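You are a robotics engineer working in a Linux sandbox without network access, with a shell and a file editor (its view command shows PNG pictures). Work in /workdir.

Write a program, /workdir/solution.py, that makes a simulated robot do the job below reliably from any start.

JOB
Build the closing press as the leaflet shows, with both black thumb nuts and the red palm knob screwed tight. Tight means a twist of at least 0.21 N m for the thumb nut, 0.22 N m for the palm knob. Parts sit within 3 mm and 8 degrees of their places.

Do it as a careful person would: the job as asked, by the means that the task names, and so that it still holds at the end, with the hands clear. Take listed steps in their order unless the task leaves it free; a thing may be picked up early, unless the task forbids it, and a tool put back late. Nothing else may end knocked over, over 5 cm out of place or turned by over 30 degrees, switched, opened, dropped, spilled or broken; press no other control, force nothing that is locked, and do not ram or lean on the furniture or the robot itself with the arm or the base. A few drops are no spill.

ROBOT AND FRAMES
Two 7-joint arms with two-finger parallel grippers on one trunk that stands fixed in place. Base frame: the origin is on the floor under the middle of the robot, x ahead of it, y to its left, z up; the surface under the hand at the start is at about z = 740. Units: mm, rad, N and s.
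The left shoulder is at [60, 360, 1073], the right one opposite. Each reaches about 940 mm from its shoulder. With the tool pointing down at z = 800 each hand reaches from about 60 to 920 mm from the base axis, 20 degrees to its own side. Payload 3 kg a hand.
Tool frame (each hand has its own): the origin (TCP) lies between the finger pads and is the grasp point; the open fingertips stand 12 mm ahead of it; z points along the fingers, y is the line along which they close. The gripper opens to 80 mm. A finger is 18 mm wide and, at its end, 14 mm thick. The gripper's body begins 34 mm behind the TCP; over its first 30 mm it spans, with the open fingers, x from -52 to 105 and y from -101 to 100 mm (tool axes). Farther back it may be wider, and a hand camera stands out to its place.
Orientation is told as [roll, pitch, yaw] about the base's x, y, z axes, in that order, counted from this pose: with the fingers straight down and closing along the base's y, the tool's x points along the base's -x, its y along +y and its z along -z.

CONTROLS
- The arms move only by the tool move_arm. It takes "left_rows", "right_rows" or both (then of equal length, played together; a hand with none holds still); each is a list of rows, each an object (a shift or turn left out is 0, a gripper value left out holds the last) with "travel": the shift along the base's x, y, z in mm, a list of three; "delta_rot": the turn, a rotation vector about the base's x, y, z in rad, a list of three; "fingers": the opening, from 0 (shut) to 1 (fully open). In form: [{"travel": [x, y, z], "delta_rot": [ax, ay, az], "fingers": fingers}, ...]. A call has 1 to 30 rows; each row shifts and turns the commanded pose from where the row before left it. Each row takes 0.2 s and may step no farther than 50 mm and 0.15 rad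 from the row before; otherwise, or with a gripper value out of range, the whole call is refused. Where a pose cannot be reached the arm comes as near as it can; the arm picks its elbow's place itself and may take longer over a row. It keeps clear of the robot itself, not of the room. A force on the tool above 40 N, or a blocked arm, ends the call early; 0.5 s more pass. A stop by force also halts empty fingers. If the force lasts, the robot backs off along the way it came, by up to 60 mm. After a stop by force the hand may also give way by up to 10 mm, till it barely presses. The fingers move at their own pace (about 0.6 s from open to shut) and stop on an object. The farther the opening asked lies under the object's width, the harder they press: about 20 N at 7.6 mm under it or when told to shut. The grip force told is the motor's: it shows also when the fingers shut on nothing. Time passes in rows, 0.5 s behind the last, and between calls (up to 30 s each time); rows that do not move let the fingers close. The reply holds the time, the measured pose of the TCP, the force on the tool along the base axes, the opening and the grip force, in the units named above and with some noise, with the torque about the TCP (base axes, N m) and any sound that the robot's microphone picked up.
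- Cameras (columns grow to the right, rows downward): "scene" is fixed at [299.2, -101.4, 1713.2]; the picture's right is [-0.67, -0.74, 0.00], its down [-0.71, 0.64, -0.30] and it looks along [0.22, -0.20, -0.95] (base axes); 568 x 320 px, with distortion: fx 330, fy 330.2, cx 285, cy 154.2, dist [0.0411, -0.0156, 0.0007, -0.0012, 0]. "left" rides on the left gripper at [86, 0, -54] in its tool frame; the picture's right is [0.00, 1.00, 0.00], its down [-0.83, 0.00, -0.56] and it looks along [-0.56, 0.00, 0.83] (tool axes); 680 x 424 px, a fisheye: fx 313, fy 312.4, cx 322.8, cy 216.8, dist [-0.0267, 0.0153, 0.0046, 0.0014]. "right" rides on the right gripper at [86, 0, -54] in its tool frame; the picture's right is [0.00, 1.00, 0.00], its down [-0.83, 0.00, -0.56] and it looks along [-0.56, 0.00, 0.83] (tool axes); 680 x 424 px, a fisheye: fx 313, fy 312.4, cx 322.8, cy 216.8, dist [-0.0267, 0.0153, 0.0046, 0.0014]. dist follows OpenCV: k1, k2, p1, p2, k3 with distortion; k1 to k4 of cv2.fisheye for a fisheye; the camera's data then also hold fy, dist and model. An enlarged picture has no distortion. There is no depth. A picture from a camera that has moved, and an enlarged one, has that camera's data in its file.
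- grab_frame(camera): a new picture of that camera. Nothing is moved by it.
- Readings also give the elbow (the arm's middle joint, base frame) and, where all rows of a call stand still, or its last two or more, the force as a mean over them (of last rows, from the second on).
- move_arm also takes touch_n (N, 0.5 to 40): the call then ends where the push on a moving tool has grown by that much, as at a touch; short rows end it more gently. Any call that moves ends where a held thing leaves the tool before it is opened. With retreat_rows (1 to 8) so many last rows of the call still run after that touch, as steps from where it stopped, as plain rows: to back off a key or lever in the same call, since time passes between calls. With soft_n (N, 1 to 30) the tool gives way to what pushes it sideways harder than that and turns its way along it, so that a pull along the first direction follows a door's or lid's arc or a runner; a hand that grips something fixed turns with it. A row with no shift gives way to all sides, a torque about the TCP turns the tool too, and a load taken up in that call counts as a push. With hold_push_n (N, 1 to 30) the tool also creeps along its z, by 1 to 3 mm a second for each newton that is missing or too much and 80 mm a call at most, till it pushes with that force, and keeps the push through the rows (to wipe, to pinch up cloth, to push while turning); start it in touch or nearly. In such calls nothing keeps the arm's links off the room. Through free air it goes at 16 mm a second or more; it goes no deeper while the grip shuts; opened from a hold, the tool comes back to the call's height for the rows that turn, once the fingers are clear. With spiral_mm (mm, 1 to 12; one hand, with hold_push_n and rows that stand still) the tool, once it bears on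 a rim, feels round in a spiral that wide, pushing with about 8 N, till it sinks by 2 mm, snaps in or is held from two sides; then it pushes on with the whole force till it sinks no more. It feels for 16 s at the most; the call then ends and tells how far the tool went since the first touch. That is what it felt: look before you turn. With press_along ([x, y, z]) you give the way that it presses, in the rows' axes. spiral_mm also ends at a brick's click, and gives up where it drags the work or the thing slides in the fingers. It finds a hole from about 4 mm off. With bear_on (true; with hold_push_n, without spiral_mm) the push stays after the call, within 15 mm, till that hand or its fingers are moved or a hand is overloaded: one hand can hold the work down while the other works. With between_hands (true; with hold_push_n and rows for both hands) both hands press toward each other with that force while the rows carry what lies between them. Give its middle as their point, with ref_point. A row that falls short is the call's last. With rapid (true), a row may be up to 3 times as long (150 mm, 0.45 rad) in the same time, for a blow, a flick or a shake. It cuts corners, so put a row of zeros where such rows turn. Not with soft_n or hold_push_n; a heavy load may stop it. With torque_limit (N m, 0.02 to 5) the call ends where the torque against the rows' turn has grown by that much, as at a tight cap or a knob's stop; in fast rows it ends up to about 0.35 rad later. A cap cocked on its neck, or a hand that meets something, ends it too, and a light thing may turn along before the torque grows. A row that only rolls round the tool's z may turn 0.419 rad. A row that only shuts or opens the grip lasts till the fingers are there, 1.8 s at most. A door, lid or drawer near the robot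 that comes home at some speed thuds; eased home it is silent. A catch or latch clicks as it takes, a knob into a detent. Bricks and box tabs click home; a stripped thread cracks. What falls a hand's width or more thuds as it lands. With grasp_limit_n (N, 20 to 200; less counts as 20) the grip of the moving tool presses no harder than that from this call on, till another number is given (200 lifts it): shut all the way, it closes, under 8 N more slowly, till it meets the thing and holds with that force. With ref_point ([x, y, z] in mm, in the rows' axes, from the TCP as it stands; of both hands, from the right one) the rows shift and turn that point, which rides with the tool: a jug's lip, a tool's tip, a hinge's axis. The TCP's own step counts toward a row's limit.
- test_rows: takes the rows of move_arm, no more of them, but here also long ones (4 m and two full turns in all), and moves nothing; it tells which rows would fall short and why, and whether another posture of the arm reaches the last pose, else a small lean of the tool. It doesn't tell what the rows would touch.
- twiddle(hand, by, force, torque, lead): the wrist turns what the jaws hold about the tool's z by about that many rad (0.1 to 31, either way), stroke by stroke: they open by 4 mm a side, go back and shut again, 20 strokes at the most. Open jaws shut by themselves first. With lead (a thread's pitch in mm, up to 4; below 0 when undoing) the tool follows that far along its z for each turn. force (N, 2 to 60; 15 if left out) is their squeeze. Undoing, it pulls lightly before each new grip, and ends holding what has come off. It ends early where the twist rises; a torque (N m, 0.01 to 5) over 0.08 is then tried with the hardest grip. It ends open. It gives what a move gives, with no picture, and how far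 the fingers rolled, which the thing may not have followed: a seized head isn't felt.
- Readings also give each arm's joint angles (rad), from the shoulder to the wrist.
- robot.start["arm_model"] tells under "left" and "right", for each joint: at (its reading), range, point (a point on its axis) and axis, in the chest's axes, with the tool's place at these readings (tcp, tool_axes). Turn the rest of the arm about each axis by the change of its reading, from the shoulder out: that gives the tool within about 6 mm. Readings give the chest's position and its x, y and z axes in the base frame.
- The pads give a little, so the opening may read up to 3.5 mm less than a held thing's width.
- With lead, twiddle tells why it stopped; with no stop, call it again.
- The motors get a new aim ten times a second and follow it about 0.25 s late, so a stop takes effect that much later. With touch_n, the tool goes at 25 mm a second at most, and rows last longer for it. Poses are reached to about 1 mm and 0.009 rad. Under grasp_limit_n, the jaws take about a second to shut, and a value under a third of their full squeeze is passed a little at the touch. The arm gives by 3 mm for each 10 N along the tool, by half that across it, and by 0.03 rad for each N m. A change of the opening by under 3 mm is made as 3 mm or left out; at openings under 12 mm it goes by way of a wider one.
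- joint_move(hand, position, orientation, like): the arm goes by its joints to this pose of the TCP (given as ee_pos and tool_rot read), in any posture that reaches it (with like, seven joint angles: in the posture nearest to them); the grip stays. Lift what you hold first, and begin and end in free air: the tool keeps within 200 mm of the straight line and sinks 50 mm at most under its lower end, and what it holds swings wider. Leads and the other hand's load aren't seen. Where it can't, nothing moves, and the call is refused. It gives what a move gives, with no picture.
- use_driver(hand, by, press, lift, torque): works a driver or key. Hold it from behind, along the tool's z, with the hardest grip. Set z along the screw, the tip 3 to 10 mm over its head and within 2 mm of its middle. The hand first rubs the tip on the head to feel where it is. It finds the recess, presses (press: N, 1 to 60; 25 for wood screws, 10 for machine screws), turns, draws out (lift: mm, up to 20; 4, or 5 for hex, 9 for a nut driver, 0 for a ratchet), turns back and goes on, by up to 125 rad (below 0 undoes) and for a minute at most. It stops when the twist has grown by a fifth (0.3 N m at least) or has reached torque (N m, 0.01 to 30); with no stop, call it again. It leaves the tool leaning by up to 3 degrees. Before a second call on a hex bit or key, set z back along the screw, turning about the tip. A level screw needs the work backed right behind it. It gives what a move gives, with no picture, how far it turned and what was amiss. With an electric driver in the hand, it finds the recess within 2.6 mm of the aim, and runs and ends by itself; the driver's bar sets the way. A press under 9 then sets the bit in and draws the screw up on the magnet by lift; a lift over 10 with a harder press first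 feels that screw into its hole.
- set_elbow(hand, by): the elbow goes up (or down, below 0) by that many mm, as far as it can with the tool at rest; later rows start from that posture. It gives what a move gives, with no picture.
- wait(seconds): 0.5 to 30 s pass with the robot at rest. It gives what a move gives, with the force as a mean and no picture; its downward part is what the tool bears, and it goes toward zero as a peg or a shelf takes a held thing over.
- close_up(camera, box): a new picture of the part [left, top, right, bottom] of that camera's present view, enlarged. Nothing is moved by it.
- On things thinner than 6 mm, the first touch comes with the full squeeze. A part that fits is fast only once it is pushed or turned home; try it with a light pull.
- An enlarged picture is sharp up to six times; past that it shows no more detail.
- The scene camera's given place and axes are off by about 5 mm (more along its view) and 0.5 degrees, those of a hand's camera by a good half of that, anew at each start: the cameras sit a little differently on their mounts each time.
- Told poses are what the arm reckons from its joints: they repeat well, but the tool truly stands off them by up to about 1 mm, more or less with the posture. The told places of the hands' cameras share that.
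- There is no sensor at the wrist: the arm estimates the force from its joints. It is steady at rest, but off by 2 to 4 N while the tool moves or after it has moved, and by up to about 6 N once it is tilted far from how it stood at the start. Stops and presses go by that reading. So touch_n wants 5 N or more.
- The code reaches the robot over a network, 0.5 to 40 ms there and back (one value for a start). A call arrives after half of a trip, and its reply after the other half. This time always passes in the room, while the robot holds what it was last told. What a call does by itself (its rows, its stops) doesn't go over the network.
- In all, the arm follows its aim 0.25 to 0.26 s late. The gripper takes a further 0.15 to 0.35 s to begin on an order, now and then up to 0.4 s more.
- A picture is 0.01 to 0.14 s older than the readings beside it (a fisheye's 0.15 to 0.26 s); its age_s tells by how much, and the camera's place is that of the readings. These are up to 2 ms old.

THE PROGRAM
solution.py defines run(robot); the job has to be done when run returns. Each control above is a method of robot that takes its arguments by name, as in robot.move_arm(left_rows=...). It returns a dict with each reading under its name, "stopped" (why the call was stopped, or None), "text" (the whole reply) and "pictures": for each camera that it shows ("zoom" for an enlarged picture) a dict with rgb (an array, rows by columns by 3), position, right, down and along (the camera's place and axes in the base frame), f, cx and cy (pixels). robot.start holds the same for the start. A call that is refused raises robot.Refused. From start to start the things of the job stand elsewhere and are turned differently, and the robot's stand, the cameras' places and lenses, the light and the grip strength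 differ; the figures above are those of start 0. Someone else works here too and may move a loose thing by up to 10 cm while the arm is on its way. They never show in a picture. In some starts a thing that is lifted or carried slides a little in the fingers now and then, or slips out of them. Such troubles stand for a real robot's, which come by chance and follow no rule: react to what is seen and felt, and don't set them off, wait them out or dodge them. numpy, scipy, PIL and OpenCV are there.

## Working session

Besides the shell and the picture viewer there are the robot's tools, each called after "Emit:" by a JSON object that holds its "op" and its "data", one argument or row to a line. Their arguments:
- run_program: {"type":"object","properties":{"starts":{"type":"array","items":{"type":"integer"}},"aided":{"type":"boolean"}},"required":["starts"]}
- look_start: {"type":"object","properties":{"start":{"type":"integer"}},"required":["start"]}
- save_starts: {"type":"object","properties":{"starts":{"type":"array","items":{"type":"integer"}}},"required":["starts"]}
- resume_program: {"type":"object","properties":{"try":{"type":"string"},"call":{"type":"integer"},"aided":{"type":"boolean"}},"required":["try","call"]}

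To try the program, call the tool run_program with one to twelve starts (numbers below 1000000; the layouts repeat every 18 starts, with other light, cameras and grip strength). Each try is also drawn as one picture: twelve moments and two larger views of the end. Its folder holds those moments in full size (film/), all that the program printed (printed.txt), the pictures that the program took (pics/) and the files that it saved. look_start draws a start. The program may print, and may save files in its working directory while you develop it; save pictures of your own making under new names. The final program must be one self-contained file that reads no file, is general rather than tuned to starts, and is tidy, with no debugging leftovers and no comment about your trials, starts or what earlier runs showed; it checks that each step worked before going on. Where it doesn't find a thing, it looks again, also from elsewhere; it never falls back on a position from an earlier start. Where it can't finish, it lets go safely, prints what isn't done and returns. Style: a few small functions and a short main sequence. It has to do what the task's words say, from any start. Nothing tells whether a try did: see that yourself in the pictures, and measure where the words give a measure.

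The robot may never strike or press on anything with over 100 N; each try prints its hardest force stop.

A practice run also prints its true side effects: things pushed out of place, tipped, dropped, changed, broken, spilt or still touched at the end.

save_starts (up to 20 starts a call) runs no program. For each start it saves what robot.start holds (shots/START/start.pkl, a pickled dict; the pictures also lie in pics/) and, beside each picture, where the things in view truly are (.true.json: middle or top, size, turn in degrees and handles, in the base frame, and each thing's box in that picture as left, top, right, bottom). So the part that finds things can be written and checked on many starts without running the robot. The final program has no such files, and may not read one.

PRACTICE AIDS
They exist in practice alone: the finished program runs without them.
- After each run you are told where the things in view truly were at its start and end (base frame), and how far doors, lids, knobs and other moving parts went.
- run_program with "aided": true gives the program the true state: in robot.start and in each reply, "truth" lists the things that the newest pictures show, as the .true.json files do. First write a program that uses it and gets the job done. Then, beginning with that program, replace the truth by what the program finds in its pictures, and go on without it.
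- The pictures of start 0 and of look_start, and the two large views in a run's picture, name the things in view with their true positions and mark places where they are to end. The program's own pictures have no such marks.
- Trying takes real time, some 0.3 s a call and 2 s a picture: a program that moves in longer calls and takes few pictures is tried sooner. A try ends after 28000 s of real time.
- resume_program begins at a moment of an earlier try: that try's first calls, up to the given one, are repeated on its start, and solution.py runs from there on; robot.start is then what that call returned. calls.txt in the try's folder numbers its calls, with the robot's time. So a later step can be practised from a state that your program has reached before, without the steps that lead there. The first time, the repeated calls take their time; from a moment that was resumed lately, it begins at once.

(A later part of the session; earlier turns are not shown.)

Emit:
{"op": "run_program", "data": {
  "starts": [162,163,164,165,166,167,169,170]
}}

```text
start 162: the program ran to its end; ended at 2304 s after 1040 calls; force stops 0; side effects: none; picture: runs/022_start162/film.png
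truly, at the start (base frame, mm): press base middle [545.0, -340.0, 796.0], turned -90.0 degrees; die block middle [428.0, -335.0, 748.0], turned -89.0 degrees; ram plate middle [675.0, -393.0, 762.0], turned 68.0 degrees; keeper bar middle [453.0, -503.0, 745.0], turned 58.0 degrees; lock nest middle [607.0, -119.0, 753.0], turned -95.0 degrees; locating pin middle [363.0, -259.0, 759.0], turned 102.0 degrees; punch middle [432.0, -240.0, 762.0], turned -140.0 degrees; stop collar middle [448.0, -55.0, 754.0], turned -39.0 degrees; return spring middle [673.0, -556.0, 758.0], turned 37.0 degrees; lock nest middle [376.0, -212.0, 753.0], turned 76.0 degrees; locating pin middle [377.0, -468.0, 759.0], turned -27.0 degrees; punch middle [644.0, -128.0, 762.0], turned 6.0 degrees; stop collar middle [703.0, -220.0, 754.0], turned -42.0 degrees; return spring middle [368.0, -535.0, 758.0], turned 134.0 degrees; thumb nut middle [552.0, -491.0, 748.0], turned -154.0 degrees; thumb nut middle [592.0, -573.0, 748.0], turned 82.0 degrees
truly, at the end (base frame, mm): press base middle [544.0, -340.0, 796.0], turned -90.0 degrees; die block middle [545.0, -339.0, 768.0], turned -90.0 degrees; ram plate middle [545.0, -341.0, 846.0], turned 90.0 degrees; keeper bar middle [545.0, -341.0, 851.0], turned 90.0 degrees; lock nest middle [545.0, -321.0, 773.0], turned 90.0 degrees; locating pin middle [545.0, -294.0, 769.0], turned -52.0 degrees; punch middle [545.0, -322.0, 824.0], turned -89.0 degrees; stop collar middle [544.0, -260.0, 774.0], turned -64.0 degrees; return spring middle [545.0, -420.0, 806.0], turned 37.0 degrees; lock nest middle [545.0, -358.0, 773.0], turned 90.0 degrees; locating pin middle [545.0, -384.0, 769.0], turned -69.0 degrees; punch middle [545.0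, -358.0, 824.0], turned 40.0 degrees; stop collar middle [545.0, -420.0, 774.0], turned -24.0 degrees; return spring middle [545.0, -260.0, 806.0], turned 151.0 degrees; thumb nut middle [545.0, -260.0, 844.0], turned -165.0 degrees; thumb nut middle [544.0, -420.0, 844.0], turned 60.0 degrees

start 163: the program ran to its end; ended at 1692 s after 744 calls; force stops 0; side effects: none; picture: runs/022_start163/film.png
truly, at the start (base frame, mm): press base middle [495.0, -390.0, 796.0], turned -90.0 degrees; die block middle [375.0, -435.0, 748.0], turned 4.0 degrees; ram plate middle [639.0, -410.0, 762.0], turned -92.0 degrees; keeper bar middle [408.0, -575.0, 745.0], turned -85.0 degrees; lock nest middle [358.0, -342.0, 753.0], turned -179.0 degrees; locating pin middle [400.0, -326.0, 759.0], turned -9.0 degrees; punch middle [331.0, -101.0, 762.0], turned -9.0 degrees; stop collar middle [616.0, -214.0, 754.0], turned 10.0 degrees; return spring middle [507.0, -641.0, 758.0], turned 3.0 degrees; lock nest middle [479.0, -168.0, 753.0], turned 63.0 degrees; locating pin middle [413.0, -106.0, 759.0], turned 37.0 degrees; punch middle [396.0, -290.0, 762.0], turned -67.0 degrees; stop collar middle [504.0, -556.0, 754.0], turned 87.0 degrees; return spring middle [724.0, -578.0, 758.0], turned 68.0 degrees; thumb nut middle [328.0, -295.0, 748.0], turned 155.0 degrees; thumb nut middle [576.0, -543.0, 748.0], turned 57.0 degrees
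truly, at the end (base frame, mm): press base middle [494.0, -390.0, 796.0], turned -90.0 degrees; die block middle [494.0, -389.0, 768.0], turned 90.0 degrees; ram plate middle [494.0, -391.0, 846.0], turned -90.0 degrees; keeper bar middle [494.0, -391.0, 851.0], turned -90.0 degrees; lock nest middle [493.0, -371.0, 773.0], turned -90.0 degrees; locating pin middle [494.0, -344.0, 769.0], turned -149.0 degrees; punch middle [494.0, -372.0, 824.0], turned -18.0 degrees; stop collar middle [494.0, -470.0, 774.0], turned 14.0 degrees; return spring middle [494.0, -309.0, 806.0], turned 3.0 degrees; lock nest middle [493.0, -407.0, 773.0], turned 90.0 degrees; locating pin middle [493.0, -434.0, 769.0], turned 45.0 degrees; punch middle [494.0, -408.0, 824.0], turned 19.0 degrees; stop collar middle [494.0, -310.0, 774.0], turned 86.0 degrees; return spring middle [494.0, -469.0, 806.0], turned 68.0 degrees; thumb nut middle [494.0, -470.0, 844.0], turned -25.0 degrees; thumb nut middle [495.0, -310.0, 844.0], turned 62.0 degrees

start 164: the program ran to its end; ended at 2300 s after 1609 calls; force stops 1, the hardest at 40 N; side effects: none; picture: runs/022_start164/film.png
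truly, at the start (base frame, mm): press base middle [418.0, -299.0, 796.0], turned -100.0 degrees; die block middle [264.0, -266.0, 748.0], turned -93.0 degrees; ram plate middle [547.0, -278.0, 762.0], turned -88.0 degrees; keeper bar middle [351.0, -547.0, 745.0], turned -145.0 degrees; lock nest middle [390.0, -153.0, 753.0], turned -107.0 degrees; locating pin middle [403.0, -83.0, 759.0], turned 29.0 degrees; punch middle [389.0, -24.0, 762.0], turned 18.0 degrees; stop collar middle [448.0, -104.0, 754.0], turned 100.0 degrees; return spring middle [248.0, -393.0, 758.0], turned 154.0 degrees; lock nest middle [252.0, -21.0, 753.0], turned -96.0 degrees; locating pin middle [277.0, -168.0, 759.0], turned 169.0 degrees; punch middle [512.0, -51.0, 762.0], turned -60.0 degrees; stop collar middle [512.0, -133.0, 754.0], turned -165.0 degrees; return spring middle [298.0, -393.0, 758.0], turned -29.0 degrees; thumb nut middle [502.0, -480.0, 748.0], turned 36.0 degrees; thumb nut middle [544.0, -413.0, 748.0], turned -15.0 degrees
truly, at the end (base frame, mm): press base middle [418.0, -299.0, 796.0], turned -100.0 degrees; die block middle [417.0, -298.0, 768.0], turned -100.0 degrees; ram plate middle [418.0, -298.0, 846.0], turned -100.0 degrees; keeper bar middle [417.0, -298.0, 851.0], turned -100.0 degrees; lock nest middle [414.0, -315.0, 773.0], turned -100.0 degrees; locating pin middle [409.0, -342.0, 769.0], turned 63.0 degrees; punch middle [421.0, -280.0, 824.0], turned 27.0 degrees; stop collar middle [404.0, -378.0, 774.0], turned 100.0 degrees; lock nest middle [420.0, -280.0, 773.0], turned 80.0 degrees; punch middle [415.0, -315.0, 824.0], turned -35.0 degrees; stop collar middle [431.0, -220.0, 774.0], turned -147.0 degrees; return spring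 middle [403.0, -377.0, 806.0], turned 5.0 degrees; thumb nut middle [404.0, -378.0, 844.0], turned -3.0 degrees; thumb nut middle [431.0, -220.0, 844.0], turned -85.0 degrees; palm knob middle [418.0, -298.0, 874.0], turned 58.0 degrees; separator base middle [395.0, 245.0, 779.0], turned -90.0 degrees

start 165: the program ran to its end; ended at 1788 s after 763 calls; force stops 0; side effects: none; picture: runs/022_start165/film.png
truly, at the start (base frame, mm): press base middle [526.0, -303.0, 796.0], turned -93.0 degrees; die block middle [358.0, -242.0, 748.0], turned -92.0 degrees; ram plate middle [642.0, -337.0, 762.0], turned -93.0 degrees; keeper bar middle [419.0, -517.0, 745.0], turned -138.0 degrees; lock nest middle [315.0, -60.0, 753.0], turned -69.0 degrees; locating pin middle [468.0, -116.0, 759.0], turned -140.0 degrees; punch middle [413.0, -311.0, 762.0], turned 1.0 degrees; stop collar middle [534.0, -129.0, 754.0], turned -91.0 degrees; return spring middle [299.0, -313.0, 758.0], turned -129.0 degrees; lock nest middle [604.0, -95.0, 753.0], turned -31.0 degrees; locating pin middle [535.0, -4.0, 759.0], turned -157.0 degrees; punch middle [408.0, -228.0, 762.0], turned 141.0 degrees; stop collar middle [636.0, -202.0, 754.0], turned -143.0 degrees; return spring middle [481.0, -472.0, 758.0], turned 60.0 degrees; thumb nut middle [387.0, -382.0, 748.0], turned -69.0 degrees; thumb nut middle [345.0, -470.0, 748.0], turned -176.0 degrees
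truly, at the end (base frame, mm): press base middle [525.0, -303.0, 796.0], turned -94.0 degrees; die block middle [526.0, -303.0, 768.0], turned -94.0 degrees; ram plate middle [525.0, -303.0, 846.0], turned -94.0 degrees; keeper bar middle [526.0, -303.0, 851.0], turned -94.0 degrees; lock nest middle [527.0, -284.0, 773.0], turned 87.0 degrees; locating pin middle [529.0, -258.0, 769.0], turned 134.0 degrees; punch middle [525.0, -320.0, 824.0], turned 104.0 degrees; stop collar middle [520.0, -383.0, 774.0], turned -94.0 degrees; return spring middle [530.0, -223.0, 806.0], turned -129.0 degrees; lock nest middle [525.0, -321.0, 773.0], turned 87.0 degrees; locating pin middle [523.0, -347.0, 769.0], turned -124.0 degrees; punch middle [527.0, -284.0, 824.0], turned -99.0 degrees; stop collar middle [529.0, -224.0, 774.0], turned -60.0 degrees; return spring middle [520.0, -383.0, 806.0], turned 59.0 degrees; thumb nut middle [520.0, -383.0, 844.0], turned -85.0 degrees; thumb nut middle [530.0, -223.0, 844.0], turned -161.0 degrees

start 166: the program ran to its end; ended at 2261 s after 1017 calls; force stops 1, the hardest at 40 N; side effects: none; picture: runs/022_start166/film.png
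truly, at the start (base frame, mm): press base middle [495.0, -290.0, 796.0], turned -90.0 degrees; die block middle [353.0, -302.0, 748.0], turned -92.0 degrees; ram plate middle [621.0, -296.0, 762.0], turned -89.0 degrees; keeper bar middle [480.0, -452.0, 745.0], turned -134.0 degrees; lock nest middle [302.0, -52.0, 753.0], turned 56.0 degrees; locating pin middle [538.0, -136.0, 759.0], turned 173.0 degrees; punch middle [370.0, -178.0, 762.0], turned -21.0 degrees; stop collar middle [618.0, -125.0, 754.0], turned 30.0 degrees; return spring middle [490.0, -529.0, 758.0], turned 95.0 degrees; lock nest middle [665.0, -295.0, 753.0], turned 90.0 degrees; locating pin middle [328.0, -134.0, 759.0], turned -154.0 degrees; punch middle [394.0, -397.0, 762.0], turned 56.0 degrees; stop collar middle [571.0, -285.0, 754.0], turned 178.0 degrees; return spring middle [418.0, -522.0, 758.0], turned 105.0 degrees; thumb nut middle [384.0, -462.0, 748.0], turned 42.0 degrees; thumb nut middle [631.0, -538.0, 748.0], turned -168.0 degrees
truly, at the end (base frame, mm): press base middle [494.0, -290.0, 796.0], turned -90.0 degrees; die block middle [495.0, -290.0, 768.0], turned 90.0 degrees; ram plate middle [493.0, -290.0, 846.0], turned -90.0 degrees; keeper bar middle [493.0, -290.0, 851.0], turned -90.0 degrees; lock nest middle [494.0, -308.0, 773.0], turned 90.0 degrees; locating pin middle [495.0, -245.0, 769.0], turned 59.0 degrees; punch middle [493.0, -308.0, 824.0], turned -52.0 degrees; stop collar middle [494.0, -370.0, 774.0], turned 21.0 degrees; return spring middle [494.0, -210.0, 806.0], turned 95.0 degrees; lock nest middle [494.0, -272.0, 773.0], turned -90.0 degrees; locating pin middle [495.0, -335.0, 769.0], turned -132.0 degrees; punch middle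 [493.0, -272.0, 824.0], turned 108.0 degrees; stop collar middle [494.0, -210.0, 774.0], turned -147.0 degrees; return spring middle [494.0, -369.0, 806.0], turned 104.0 degrees; thumb nut middle [494.0, -210.0, 844.0], turned -27.0 degrees; thumb nut middle [494.0, -370.0, 844.0], turned -180.0 degrees

start 167: the program ran to its end; ended at 1777 s after 810 calls; force stops 0; side effects: none; picture: runs/022_start167/film.png
truly, at the start (base frame, mm): press base middle [604.0, -320.0, 796.0], turned -98.0 degrees; die block middle [414.0, -108.0, 748.0], turned -91.0 degrees; ram plate middle [724.0, -340.0, 762.0], turned -103.0 degrees; keeper bar middle [499.0, -266.0, 745.0], turned 177.0 degrees; lock nest middle [589.0, -128.0, 753.0], turned 154.0 degrees; locating pin middle [710.0, -174.0, 759.0], turned 35.0 degrees; punch middle [424.0, -212.0, 762.0], turned -54.0 degrees; stop collar middle [487.0, -414.0, 754.0], turned 114.0 degrees; return spring middle [745.0, -506.0, 758.0], turned 149.0 degrees; lock nest middle [729.0, -129.0, 753.0], turned 86.0 degrees; locating pin middle [512.0, -323.0, 759.0], turned -122.0 degrees; punch middle [465.0, -330.0, 762.0], turned 118.0 degrees; stop collar middle [676.0, -132.0, 754.0], turned -8.0 degrees; return spring middle [472.0, -510.0, 758.0], turned -137.0 degrees; thumb nut middle [811.0, -566.0, 748.0], turned -175.0 degrees; thumb nut middle [561.0, -514.0, 748.0], turned -55.0 degrees
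truly, at the end (base frame, mm): press base middle [603.0, -320.0, 796.0], turned -98.0 degrees; die block middle [604.0, -319.0, 768.0], turned -98.0 degrees; ram plate middle [604.0, -320.0, 846.0], turned -98.0 degrees; keeper bar middle [603.0, -320.0, 851.0], turned -98.0 degrees; lock nest middle [601.0, -337.0, 773.0], turned -98.0 degrees; locating pin middle [598.0, -364.0, 769.0], turned 47.0 degrees; punch middle [606.0, -302.0, 824.0], turned -173.0 degrees; stop collar middle [593.0, -399.0, 774.0], turned 114.0 degrees; return spring middle [593.0, -399.0, 806.0], turned 150.0 degrees; lock nest middle [606.0, -301.0, 773.0], turned -98.0 degrees; locating pin middle [610.0, -275.0, 769.0], turned 135.0 degrees; punch middle [601.0, -337.0, 824.0], turned -147.0 degrees; stop collar middle [614.0, -240.0, 774.0], turned -8.0 degrees; return spring middle [615.0, -240.0, 806.0], turned -137.0 degrees; thumb nut middle [614.0, -240.0, 844.0], turned -143.0 degrees; thumb nut middle [593.0, -399.0, 844.0], turned -78.0 degrees

start 169: the program ran to its end; ended at 2022 s after 933 calls; force stops 0; side effects: none; picture: runs/022_start169/film.png
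truly, at the start (base frame, mm): press base middle [695.0, -332.0, 796.0], turned -90.0 degrees; die block middle [547.0, -249.0, 748.0], turned 146.0 degrees; ram plate middle [811.0, -368.0, 762.0], turned 105.0 degrees; keeper bar middle [731.0, -514.0, 745.0], turned 28.0 degrees; lock nest middle [839.0, -184.0, 753.0], turned -82.0 degrees; locating pin middle [710.0, -121.0, 759.0], turned 177.0 degrees; punch middle [704.0, -152.0, 762.0], turned -13.0 degrees; stop collar middle [506.0, -116.0, 754.0], turned 89.0 degrees; return spring middle [627.0, -600.0, 758.0], turned -50.0 degrees; lock nest middle [788.0, -166.0, 753.0], turned -161.0 degrees; locating pin middle [535.0, -458.0, 759.0], turned -113.0 degrees; punch middle [595.0, -458.0, 762.0], turned -150.0 degrees; stop collar middle [745.0, -60.0, 754.0], turned -93.0 degrees; return spring middle [605.0, -323.0, 758.0], turned -96.0 degrees; thumb nut middle [778.0, -227.0, 748.0], turned -68.0 degrees; thumb nut middle [591.0, -533.0, 748.0], turned 169.0 degrees
truly, at the end (base frame, mm): press base middle [695.0, -332.0, 796.0], turned -89.0 degrees; die block middle [694.0, -332.0, 768.0], turned -89.0 degrees; ram plate middle [694.0, -333.0, 846.0], turned 90.0 degrees; keeper bar middle [693.0, -333.0, 851.0], turned -90.0 degrees; lock nest middle [693.0, -314.0, 773.0], turned 90.0 degrees; locating pin middle [694.0, -287.0, 769.0], turned 32.0 degrees; punch middle [694.0, -350.0, 824.0], turned 21.0 degrees; stop collar middle [695.0, -412.0, 774.0], turned 107.0 degrees; return spring middle [694.0, -253.0, 806.0], turned -50.0 degrees; lock nest middle [694.0, -349.0, 773.0], turned -90.0 degrees; locating pin middle [695.0, -376.0, 769.0], turned -94.0 degrees; punch middle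 [694.0, -315.0, 824.0], turned -127.0 degrees; stop collar middle [694.0, -252.0, 774.0], turned -144.0 degrees; return spring middle [696.0, -411.0, 806.0], turned -96.0 degrees; thumb nut middle [695.0, -412.0, 844.0], turned 142.0 degrees; thumb nut middle [694.0, -252.0, 844.0], turned -44.0 degrees

start 170: the program ran to its end; ended at 2458 s after 1085 calls; force stops 1, the hardest at 42 N; side effects: none; picture: runs/022_start170/film.png
truly, at the start (base frame, mm): press base middle [643.0, -343.0, 796.0], turned -83.0 degrees; die block middle [506.0, -274.0, 748.0], turned -113.0 degrees; ram plate middle [744.0, -361.0, 762.0], turned -92.0 degrees; keeper bar middle [544.0, -497.0, 745.0], turned 106.0 degrees; lock nest middle [705.0, -153.0, 753.0], turned 54.0 degrees; locating pin middle [733.0, -58.0, 759.0], turned -143.0 degrees; punch middle [629.0, -93.0, 762.0], turned -117.0 degrees; stop collar middle [465.0, -179.0, 754.0], turned 32.0 degrees; return spring middle [746.0, -612.0, 758.0], turned 74.0 degrees; lock nest middle [680.0, -205.0, 753.0], turned -180.0 degrees; locating pin middle [516.0, -53.0, 759.0], turned -90.0 degrees; punch middle [470.0, -94.0, 762.0], turned -109.0 degrees; stop collar middle [780.0, -213.0, 754.0], turned -43.0 degrees; return spring middle [799.0, -565.0, 758.0], turned 141.0 degrees; thumb nut middle [750.0, -508.0, 748.0], turned 127.0 degrees; thumb nut middle [499.0, -582.0, 748.0], turned -143.0 degrees
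truly, at the end (base frame, mm): press base middle [642.0, -341.0, 796.0], turned -83.0 degrees; die block middle [643.0, -341.0, 768.0], turned -83.0 degrees; ram plate middle [642.0, -342.0, 846.0], turned -83.0 degrees; keeper bar middle [642.0, -343.0, 851.0], turned 96.0 degrees; lock nest middle [645.0, -359.0, 773.0], turned 97.0 degrees; locating pin middle [637.0, -297.0, 769.0], turned 53.0 degrees; punch middle [640.0, -324.0, 824.0], turned -75.0 degrees; stop collar middle [652.0, -420.0, 774.0], turned 32.0 degrees; return spring middle [651.0, -421.0, 806.0], turned 74.0 degrees; lock nest middle [641.0, -323.0, 773.0], turned 97.0 degrees; locating pin middle [648.0, -385.0, 769.0], turned -66.0 degrees; punch middle [644.0, -359.0, 824.0], turned -65.0 degrees; stop collar middle [632.0, -262.0, 774.0], turned -24.0 degrees; return spring middle [633.0, -261.0, 806.0], turned 55.0 degrees; thumb nut middle [651.0, -420.0, 844.0], turned 133.0 degrees; thumb nut middle [633.0, -262.0, 844.0], turned 136.0 degrees
```

```bash
cd /workdir; cp press.py press_022.py; for s in 162 163 164 165 166 167 169 170; do echo == $s; grep -E "STAGED|HARNESS|^Looking|^Stopped|tightened|is built|CRASH|<way_up|>shift|passed its limit" runs/022_start$s/log.txt | sed -E 's/ +/ /g; s/\{.*//; s/rot\[.*stopped/stopped/' | grep -v "<way_up thumb nut\|<way_up palm knob" | cut -c1-130; done
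```

```text
== 162
Looking again: the lock nest is no longer where it was.
 >shift t305 #192 ((lock nest [ 607.59 -120.05 739.98 1.47]) lock nest)
 >shift t611 #389 ((thumb nut [ 551.46 -491.29 740. -0.01]) fallen thumb nut)
STAGED side fallen thumb nut (16, 29.4) [ 677.84 -347.67 740. 4.75]
 >shift t654 #407 ((fallen thumb nut [ 677.84 -347.67 740. 7.89]) upturned thumb nut)
 <way_up upturned thumb nut cpu 0.1
STAGED up upturned thumb nut [ 665.83 -502.36 740. -0.1 ]
 <way_up upturned thumb nut cpu 0.1
The thumb nut is tightened to 0.45 N m.
 >shift t980 #509 ((upturned thumb nut [ 666.14 -502.24 740. -0.11]) fallen thumb nut)
 >shift t1027 #528 ((fallen thumb nut [ 635. -530. 740. 4.71]) thumb nut)
Looking again: the fingers did not get round the fallen thumb nut.
The thumb nut is tightened to 0.45 N m.
 >shift t1468 #712 ((palm knob [ 481.21 -593.4 740.01 -0. ]) fallen palm knob)
STAGED side fallen palm knob (36, 44) [ 391.71 -263.61 740. 4.72]
 >shift t1512 #730 ((fallen palm knob [ 391.71 -263.61 740. 7.86]) upturned palm knob)
 <way_up upturned palm knob cpu 0.1
STAGED up upturned palm knob [ 629.19 -524.38 740. 0.26]
 <way_up upturned palm knob cpu 0.1
 >shift t1620 #789 ((upturned palm knob [ 629.26 -523.91 740. 0.26]) fallen palm knob)
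 >shift t1663 #807 ((fallen palm knob [ 405.51 -442.14 740. 4.82]) palm knob)
 <way_up upturned palm knob cpu 0.1
 >shift t1715 #829 ((upturned palm knob [ 409.36 -350.05 740. -0.2 ]) fallen palm knob)
 >shift t1761 #848 ((fallen palm knob [ 414.61 -465.03 740. 1.48]) palm knob)
 <way_up upturned palm knob cpu 0.1
 >shift t1804 #868 ((upturned palm knob [ 407.52 -352.43 740. -0.24]) fallen palm knob)
 >shift t1850 #887 ((fallen palm knob [ 413.69 -467.38 740. 1.55]) palm knob)
 <way_up upturned palm knob cpu 0.1
 >shift t1894 #907 ((upturned palm knob [ 411.46 -352.71 740. 0.24]) fallen palm knob)
Looking again: the palm knob cannot be brought to its place.
 >shift t1995 #963 ((fallen palm knob [ 411.66 -480.22 740. 4.57]) palm knob)
 >shift t1995 #963 ((fallen palm knob [ 411.66 -480.22 740. 4.57]) fallen palm knob)
 >shift t2046 #983 ((fallen palm knob [ 634.07 -530.61 740. 1.56]) palm knob)
The palm knob is tightened to 0.45 N m.
The press is built.
== 163
Looking again: the ram plate is no longer where it was.
STAGED bar [ 405.76 -556.72 749.98 1.67]
The thumb nut is tightened to 0.45 N m.
The thumb nut is tightened to 0.45 N m.
 >shift t1288 #612 ((palm knob [ 405.64 -670.97 740. 0. ]) fallen palm knob)
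STAGED side fallen palm knob (45, 44) [ 591.35 -572.96 740. 4.67]
 >shift t1392 #667 ((fallen palm knob [ 591.35 -572.86 740. 4.67]) palm knob)
 >shift t1392 #667 ((fallen palm knob [ 591.35 -572.86 740. 4.67]) fallen palm knob)
 >shift t1438 #686 ((fallen palm knob [ 424.37 -604.5 740. 3.15]) palm knob)
The palm knob is tightened to 0.45 N m.
The press is built.
== 164
 >shift t103 #60 ((die block [ 263.88 -265.68 739.98 1.51]) die block)
 >shift t103 #68 ((locating pin [ 276.35 -167.72 739.94 -0.29]) locating pin [ 263.88 -265.68 739.98 1.51])
Looking again: the die block cannot be reached.
 >shift t206 #268 ((die block [ 264.01 -265.73 739.97 1.52]) die block)
 >shift t206 #287 ((locating pin [ 276.4 -167.49 739.94 0.3 ]) locating pin [ 264.01 -265.73 739.97 1.52])
Looking again: the die block cannot be reached.
 >shift t314 #506 ((die block [ 263.75 -265.63 739.97 1.52]) die block)
 >shift t350 #526 ((die block [ 379.39 -470.32 740. 2.97]) die block)
 >shift t381 #546 ((die block [ 409.01 -454.71 740. 2.98]) die block)
 >shift t413 #566 ((die block [ 379.4 -469.88 740. 2.97]) die block)
 >shift t445 #586 ((die block [ 409.52 -454.6 740. 2.97]) die block)
 >shift t477 #606 ((die block [ 380.03 -469.56 740. 2.97]) die block)
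 >shift t508 #626 ((die block [ 409.53 -455.19 740. 2.97]) die block)
Looking again: the die block cannot be brought to its place.
 >shift t622 #695 ((die block [ 380.35 -470.33 739.97 2.96]) die block)
 >shift t657 #715 ((die block [ 260.45 -244.13 740. 2.97]) die block)
 #815 t810 move_3
 >shift t1099 #1001 ((thumb nut [ 543.41 -412.78 740. 0. ]) fallen thumb nut)
STAGED side fallen thumb nut (16, 29.4) [ 418.73 -484.96 740. 1.31]
 >shift t1161 #1020 ((fallen thumb nut [ 418.73 -484.96 740. 4.45]) upturned thumb nut)
 >shift t1161 #1020 ((fallen thumb nut [ 418.73 -484.96 740. 4.45]) fallen thumb nut)
 >shift t1208 #1038 ((fallen thumb nut [453.51 -95.12 740. 3.75]) upturned thumb nut)
 <way_up upturned thumb nut cpu 0.1
STAGED up upturned thumb nut [ 424.93 -483.72 740. -0.13]
 <way_up upturned thumb nut cpu 0.1
The thumb nut is tightened to 0.45 N m.
 >shift t1552 #1142 ((upturned thumb nut [ 424.12 -483.79 740. -0.14]) fallen thumb nut)
 >shift t1597 #1160 ((fallen thumb nut [ 512.56 -468.52 740. 1.38]) thumb nut)
The thumb nut is tightened to 0.45 N m.
 >shift t1995 #1318 ((palm knob [ 227.17 -487.76 740.01 0. ]) fallen palm knob)
 >shift t1995 #1525 ((palm knob [ 227.17 -487.76 740.01 0. ]) palm knob)
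HARNESS the fingers did not get round the palm knob
The palm knob is tightened to 0.45 N m.
The press is built.
== 165
 >shift t496 #319 ((thumb nut [ 344.43 -469.9 740. 0.04]) fallen thumb nut)
STAGED side fallen thumb nut (16, 29.4) [509.72 -91.98 740. 4.67]
 >shift t544 #337 ((fallen thumb nut [509.72 -91.98 740. 7.82]) upturned thumb nut)
 >shift t544 #337 ((fallen thumb nut [509.72 -91.98 740. 7.82]) fallen thumb nut)
 >shift t594 #355 ((fallen thumb nut [ 588.79 -111.1 740. 5.43]) upturned thumb nut)
 <way_up upturned thumb nut cpu 0.1
STAGED up upturned thumb nut [517.2 -95.99 740. -0.13]
 <way_up upturned thumb nut cpu 0.1
The thumb nut is tightened to 0.45 N m.
 >shift t926 #456 ((upturned thumb nut [517.01 -96.2 740. 0.11]) fallen thumb nut)
 >shift t977 #474 ((fallen thumb nut [577.13 -93.05 740. 1.49]) thumb nut)
 >shift t977 #474 ((fallen thumb nut [577.13 -93.05 740. 1.49]) fallen thumb nut)
 >shift t1026 #493 ((fallen thumb nut [561.02 -94.06 740. 3.85]) thumb nut)
The thumb nut is tightened to 0.45 N m.
 >shift t1426 #650 ((palm knob [ 591.5 -505.57 740.01 0. ]) fallen palm knob)
STAGED side fallen palm knob (36, 44) [ 446.46 -496.49 740. 1.5 ]
 >shift t1530 #706 ((fallen palm knob [ 446.35 -496.73 740. 1.5 ]) palm knob)
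The palm knob is tightened to 0.45 N m.
The press is built.
== 166
 #69 t128 move_11
 >shift t252 #141 ((lock nest [ 664.21 -294.82 739.99 1.58]) lock nest)
Looking again: the thumb nut is not in the fingers.
The thumb nut is tightened to 0.45 N m.
The thumb nut is tightened to 0.45 N m.
STAGED base [ 456.72 -195.68 760. 1.57]
 >shift t1371 #663 ((palm knob [ 557.63 -493.84 740. 0.03]) fallen palm knob)
STAGED side fallen palm knob (36, 44) [ 615.61 -436.24 740. 1.57]
 >shift t1418 #682 ((fallen palm knob [ 615.61 -436.24 740. 4.71]) upturned palm knob)
 >shift t1418 #682 ((fallen palm knob [ 615.61 -436.24 740. 4.71]) fallen palm knob)
 >shift t1480 #702 ((fallen palm knob [ 602.72 -479.68 740. 3.13]) upturned palm knob)
 <way_up upturned palm knob cpu 0.1
STAGED up upturned palm knob [ 623.89 -433.21 740. -0.18]
 <way_up upturned palm knob cpu 0.1
 >shift t1596 #763 ((upturned palm knob [ 623.76 -433.58 740. 0.21]) fallen palm knob)
 >shift t1640 #781 ((fallen palm knob [ 629.76 -342.93 740. 4.55]) palm knob)
Looking again: the palm knob is no longer where it was.
 <way_up upturned palm knob cpu 0.1
 >shift t1755 #843 ((upturned palm knob [ 637.08 -437.48 740. 0.19]) fallen palm knob)
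 >shift t1804 #861 ((fallen palm knob [ 613.35 -486.1 740. 4.57]) palm knob)
Looking again: the palm knob is no longer where it was.
 <way_up upturned palm knob cpu 0.1
 >shift t1913 #923 ((upturned palm knob [ 519.89 -503.04 740. -0.21]) fallen palm knob)
 >shift t1958 #941 ((fallen palm knob [ 617.32 -445.83 740. 4. ]) palm knob)
 >shift t1958 #941 ((fallen palm knob [ 617.32 -445.83 740. 4. ]) fallen palm knob)
 >shift t2001 #960 ((fallen palm knob [ 635.32 -338.74 740. 1.46]) palm knob)
The palm knob is tightened to 0.45 N m.
The press is built.
== 167
STAGED plate [ 735.06 -290.95 751.96 1.35]
Looking again: the ram plate is not in the fingers.
 >shift t793 #483 ((thumb nut [ 811.21 -566.87 740. 0.01]) fallen thumb nut)
HARNESS the thumb nut is not in the fingers
The thumb nut is tightened to 0.45 N m.
The thumb nut is tightened to 0.45 N m.
 >shift t1450 #708 ((palm knob [ 636.74 -532.87 740.01 0. ]) fallen palm knob)
HARNESS the palm knob is not in the fingers
 >shift t1528 #753 ((fallen palm knob [ 619.6 -555.28 740. 0.55]) palm knob)
The palm knob is tightened to 0.45 N m.
The press is built.
== 169
 >shift t490 #315 ((thumb nut [ 588.58 -533.34 740. 0.02]) fallen thumb nut)
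STAGED side fallen thumb nut (16, 29.4) [ 620.3 -546.33 740. 1.62]
 >shift t535 #334 ((fallen thumb nut [ 620.3 -546.33 740. 4.76]) upturned thumb nut)
 >shift t535 #334 ((fallen thumb nut [ 620.3 -546.33 740. 4.76]) fallen thumb nut)
 >shift t586 #353 ((fallen thumb nut [ 625.14 -531.21 740. 7.87]) upturned thumb nut)
 <way_up upturned thumb nut cpu 0.1
STAGED up upturned thumb nut [ 633.41 -546.12 740. 0.11]
 <way_up upturned thumb nut cpu 0.1
The thumb nut is tightened to 0.45 N m.
 >shift t927 #455 ((upturned thumb nut [ 633.25 -546.08 740. 0.12]) fallen thumb nut)
 >shift t969 #473 ((fallen thumb nut [ 547.69 -304.35 740. 1.55]) thumb nut)
The thumb nut is tightened to 0.45 N m.
STAGED bar [ 744.5 -506.78 749.96 0.48]
 >shift t1449 #668 ((fallen punch [ 936.94 -102.72 740. 3.05]) punch)
 >shift t1449 #668 ((fallen punch [ 936.94 -102.72 740. 3.05]) fallen punch)
Looking again: the punch cannot be reached.
 >shift t1733 #852 ((palm knob [ 767.21 -608.45 740. -0. ]) fallen palm knob)
HARNESS the fingers did not get round the palm knob
The palm knob is tightened to 0.45 N m.
The press is built.
== 170
Looking again: the locating pin is not at its place.
 >shift t328 #203 ((lock nest [ 681.1 -206.37 740.01 0. ]) lock nest)
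Looking again: the return spring is not in the fingers.
 >shift t594 #369 ((fallen return spring [ 806.16 -592.03 740. 1.72]) return spring)
 >shift t594 #369 ((fallen return spring [ 806.16 -592.03 740. 1.72]) fallen return spring)
 >shift t645 #388 ((fallen return spring [ 501.14 -378.14 740. 1.7 ]) return spring)
 >shift t645 #388 ((fallen return spring [ 501.14 -378.14 740. 1.7 ]) fallen return spring)
 >shift t689 #406 ((fallen return spring [ 695.95 -154.74 740. 2.45]) return spring)
 >shift t874 #514 ((thumb nut [ 498.65 -581.86 740. 0. ]) fallen thumb nut)
STAGED side fallen thumb nut (16, 29.4) [ 724.62 -165.84 740. 5.55]
 >shift t922 #532 ((fallen thumb nut [ 724.62 -165.84 740. 8.69]) upturned thumb nut)
 <way_up upturned thumb nut cpu 0.1
STAGED up upturned thumb nut [ 501.79 -377.49 740. -0.13]
 <way_up upturned thumb nut cpu 0.1
The thumb nut is tightened to 0.45 N m.
 >shift t1255 #634 ((upturned thumb nut [ 501.57 -377.63 740. -0.09]) fallen thumb nut)
 >shift t1302 #653 ((fallen thumb nut [ 725. -560. 740. 4.04]) thumb nut)
Looking again: the fallen thumb nut is not in the fingers.
Looking again: the thumb nut did not get snug.
 #748 t1766 joint0
Looking again: the thumb nut did not get snug.
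The thumb nut is tightened to 0.45 N m.
 >shift t2100 #973 ((palm knob [ 626.63 -599.63 740. 0. ]) fallen palm knob)
STAGED side fallen palm knob (45, 44) [ 512.89 -513.87 740. 4.89]
 >shift t2202 #1028 ((fallen palm knob [ 512.82 -513.91 740. 4.89]) palm knob)
The palm knob is tightened to 0.45 N m.
The press is built.
```

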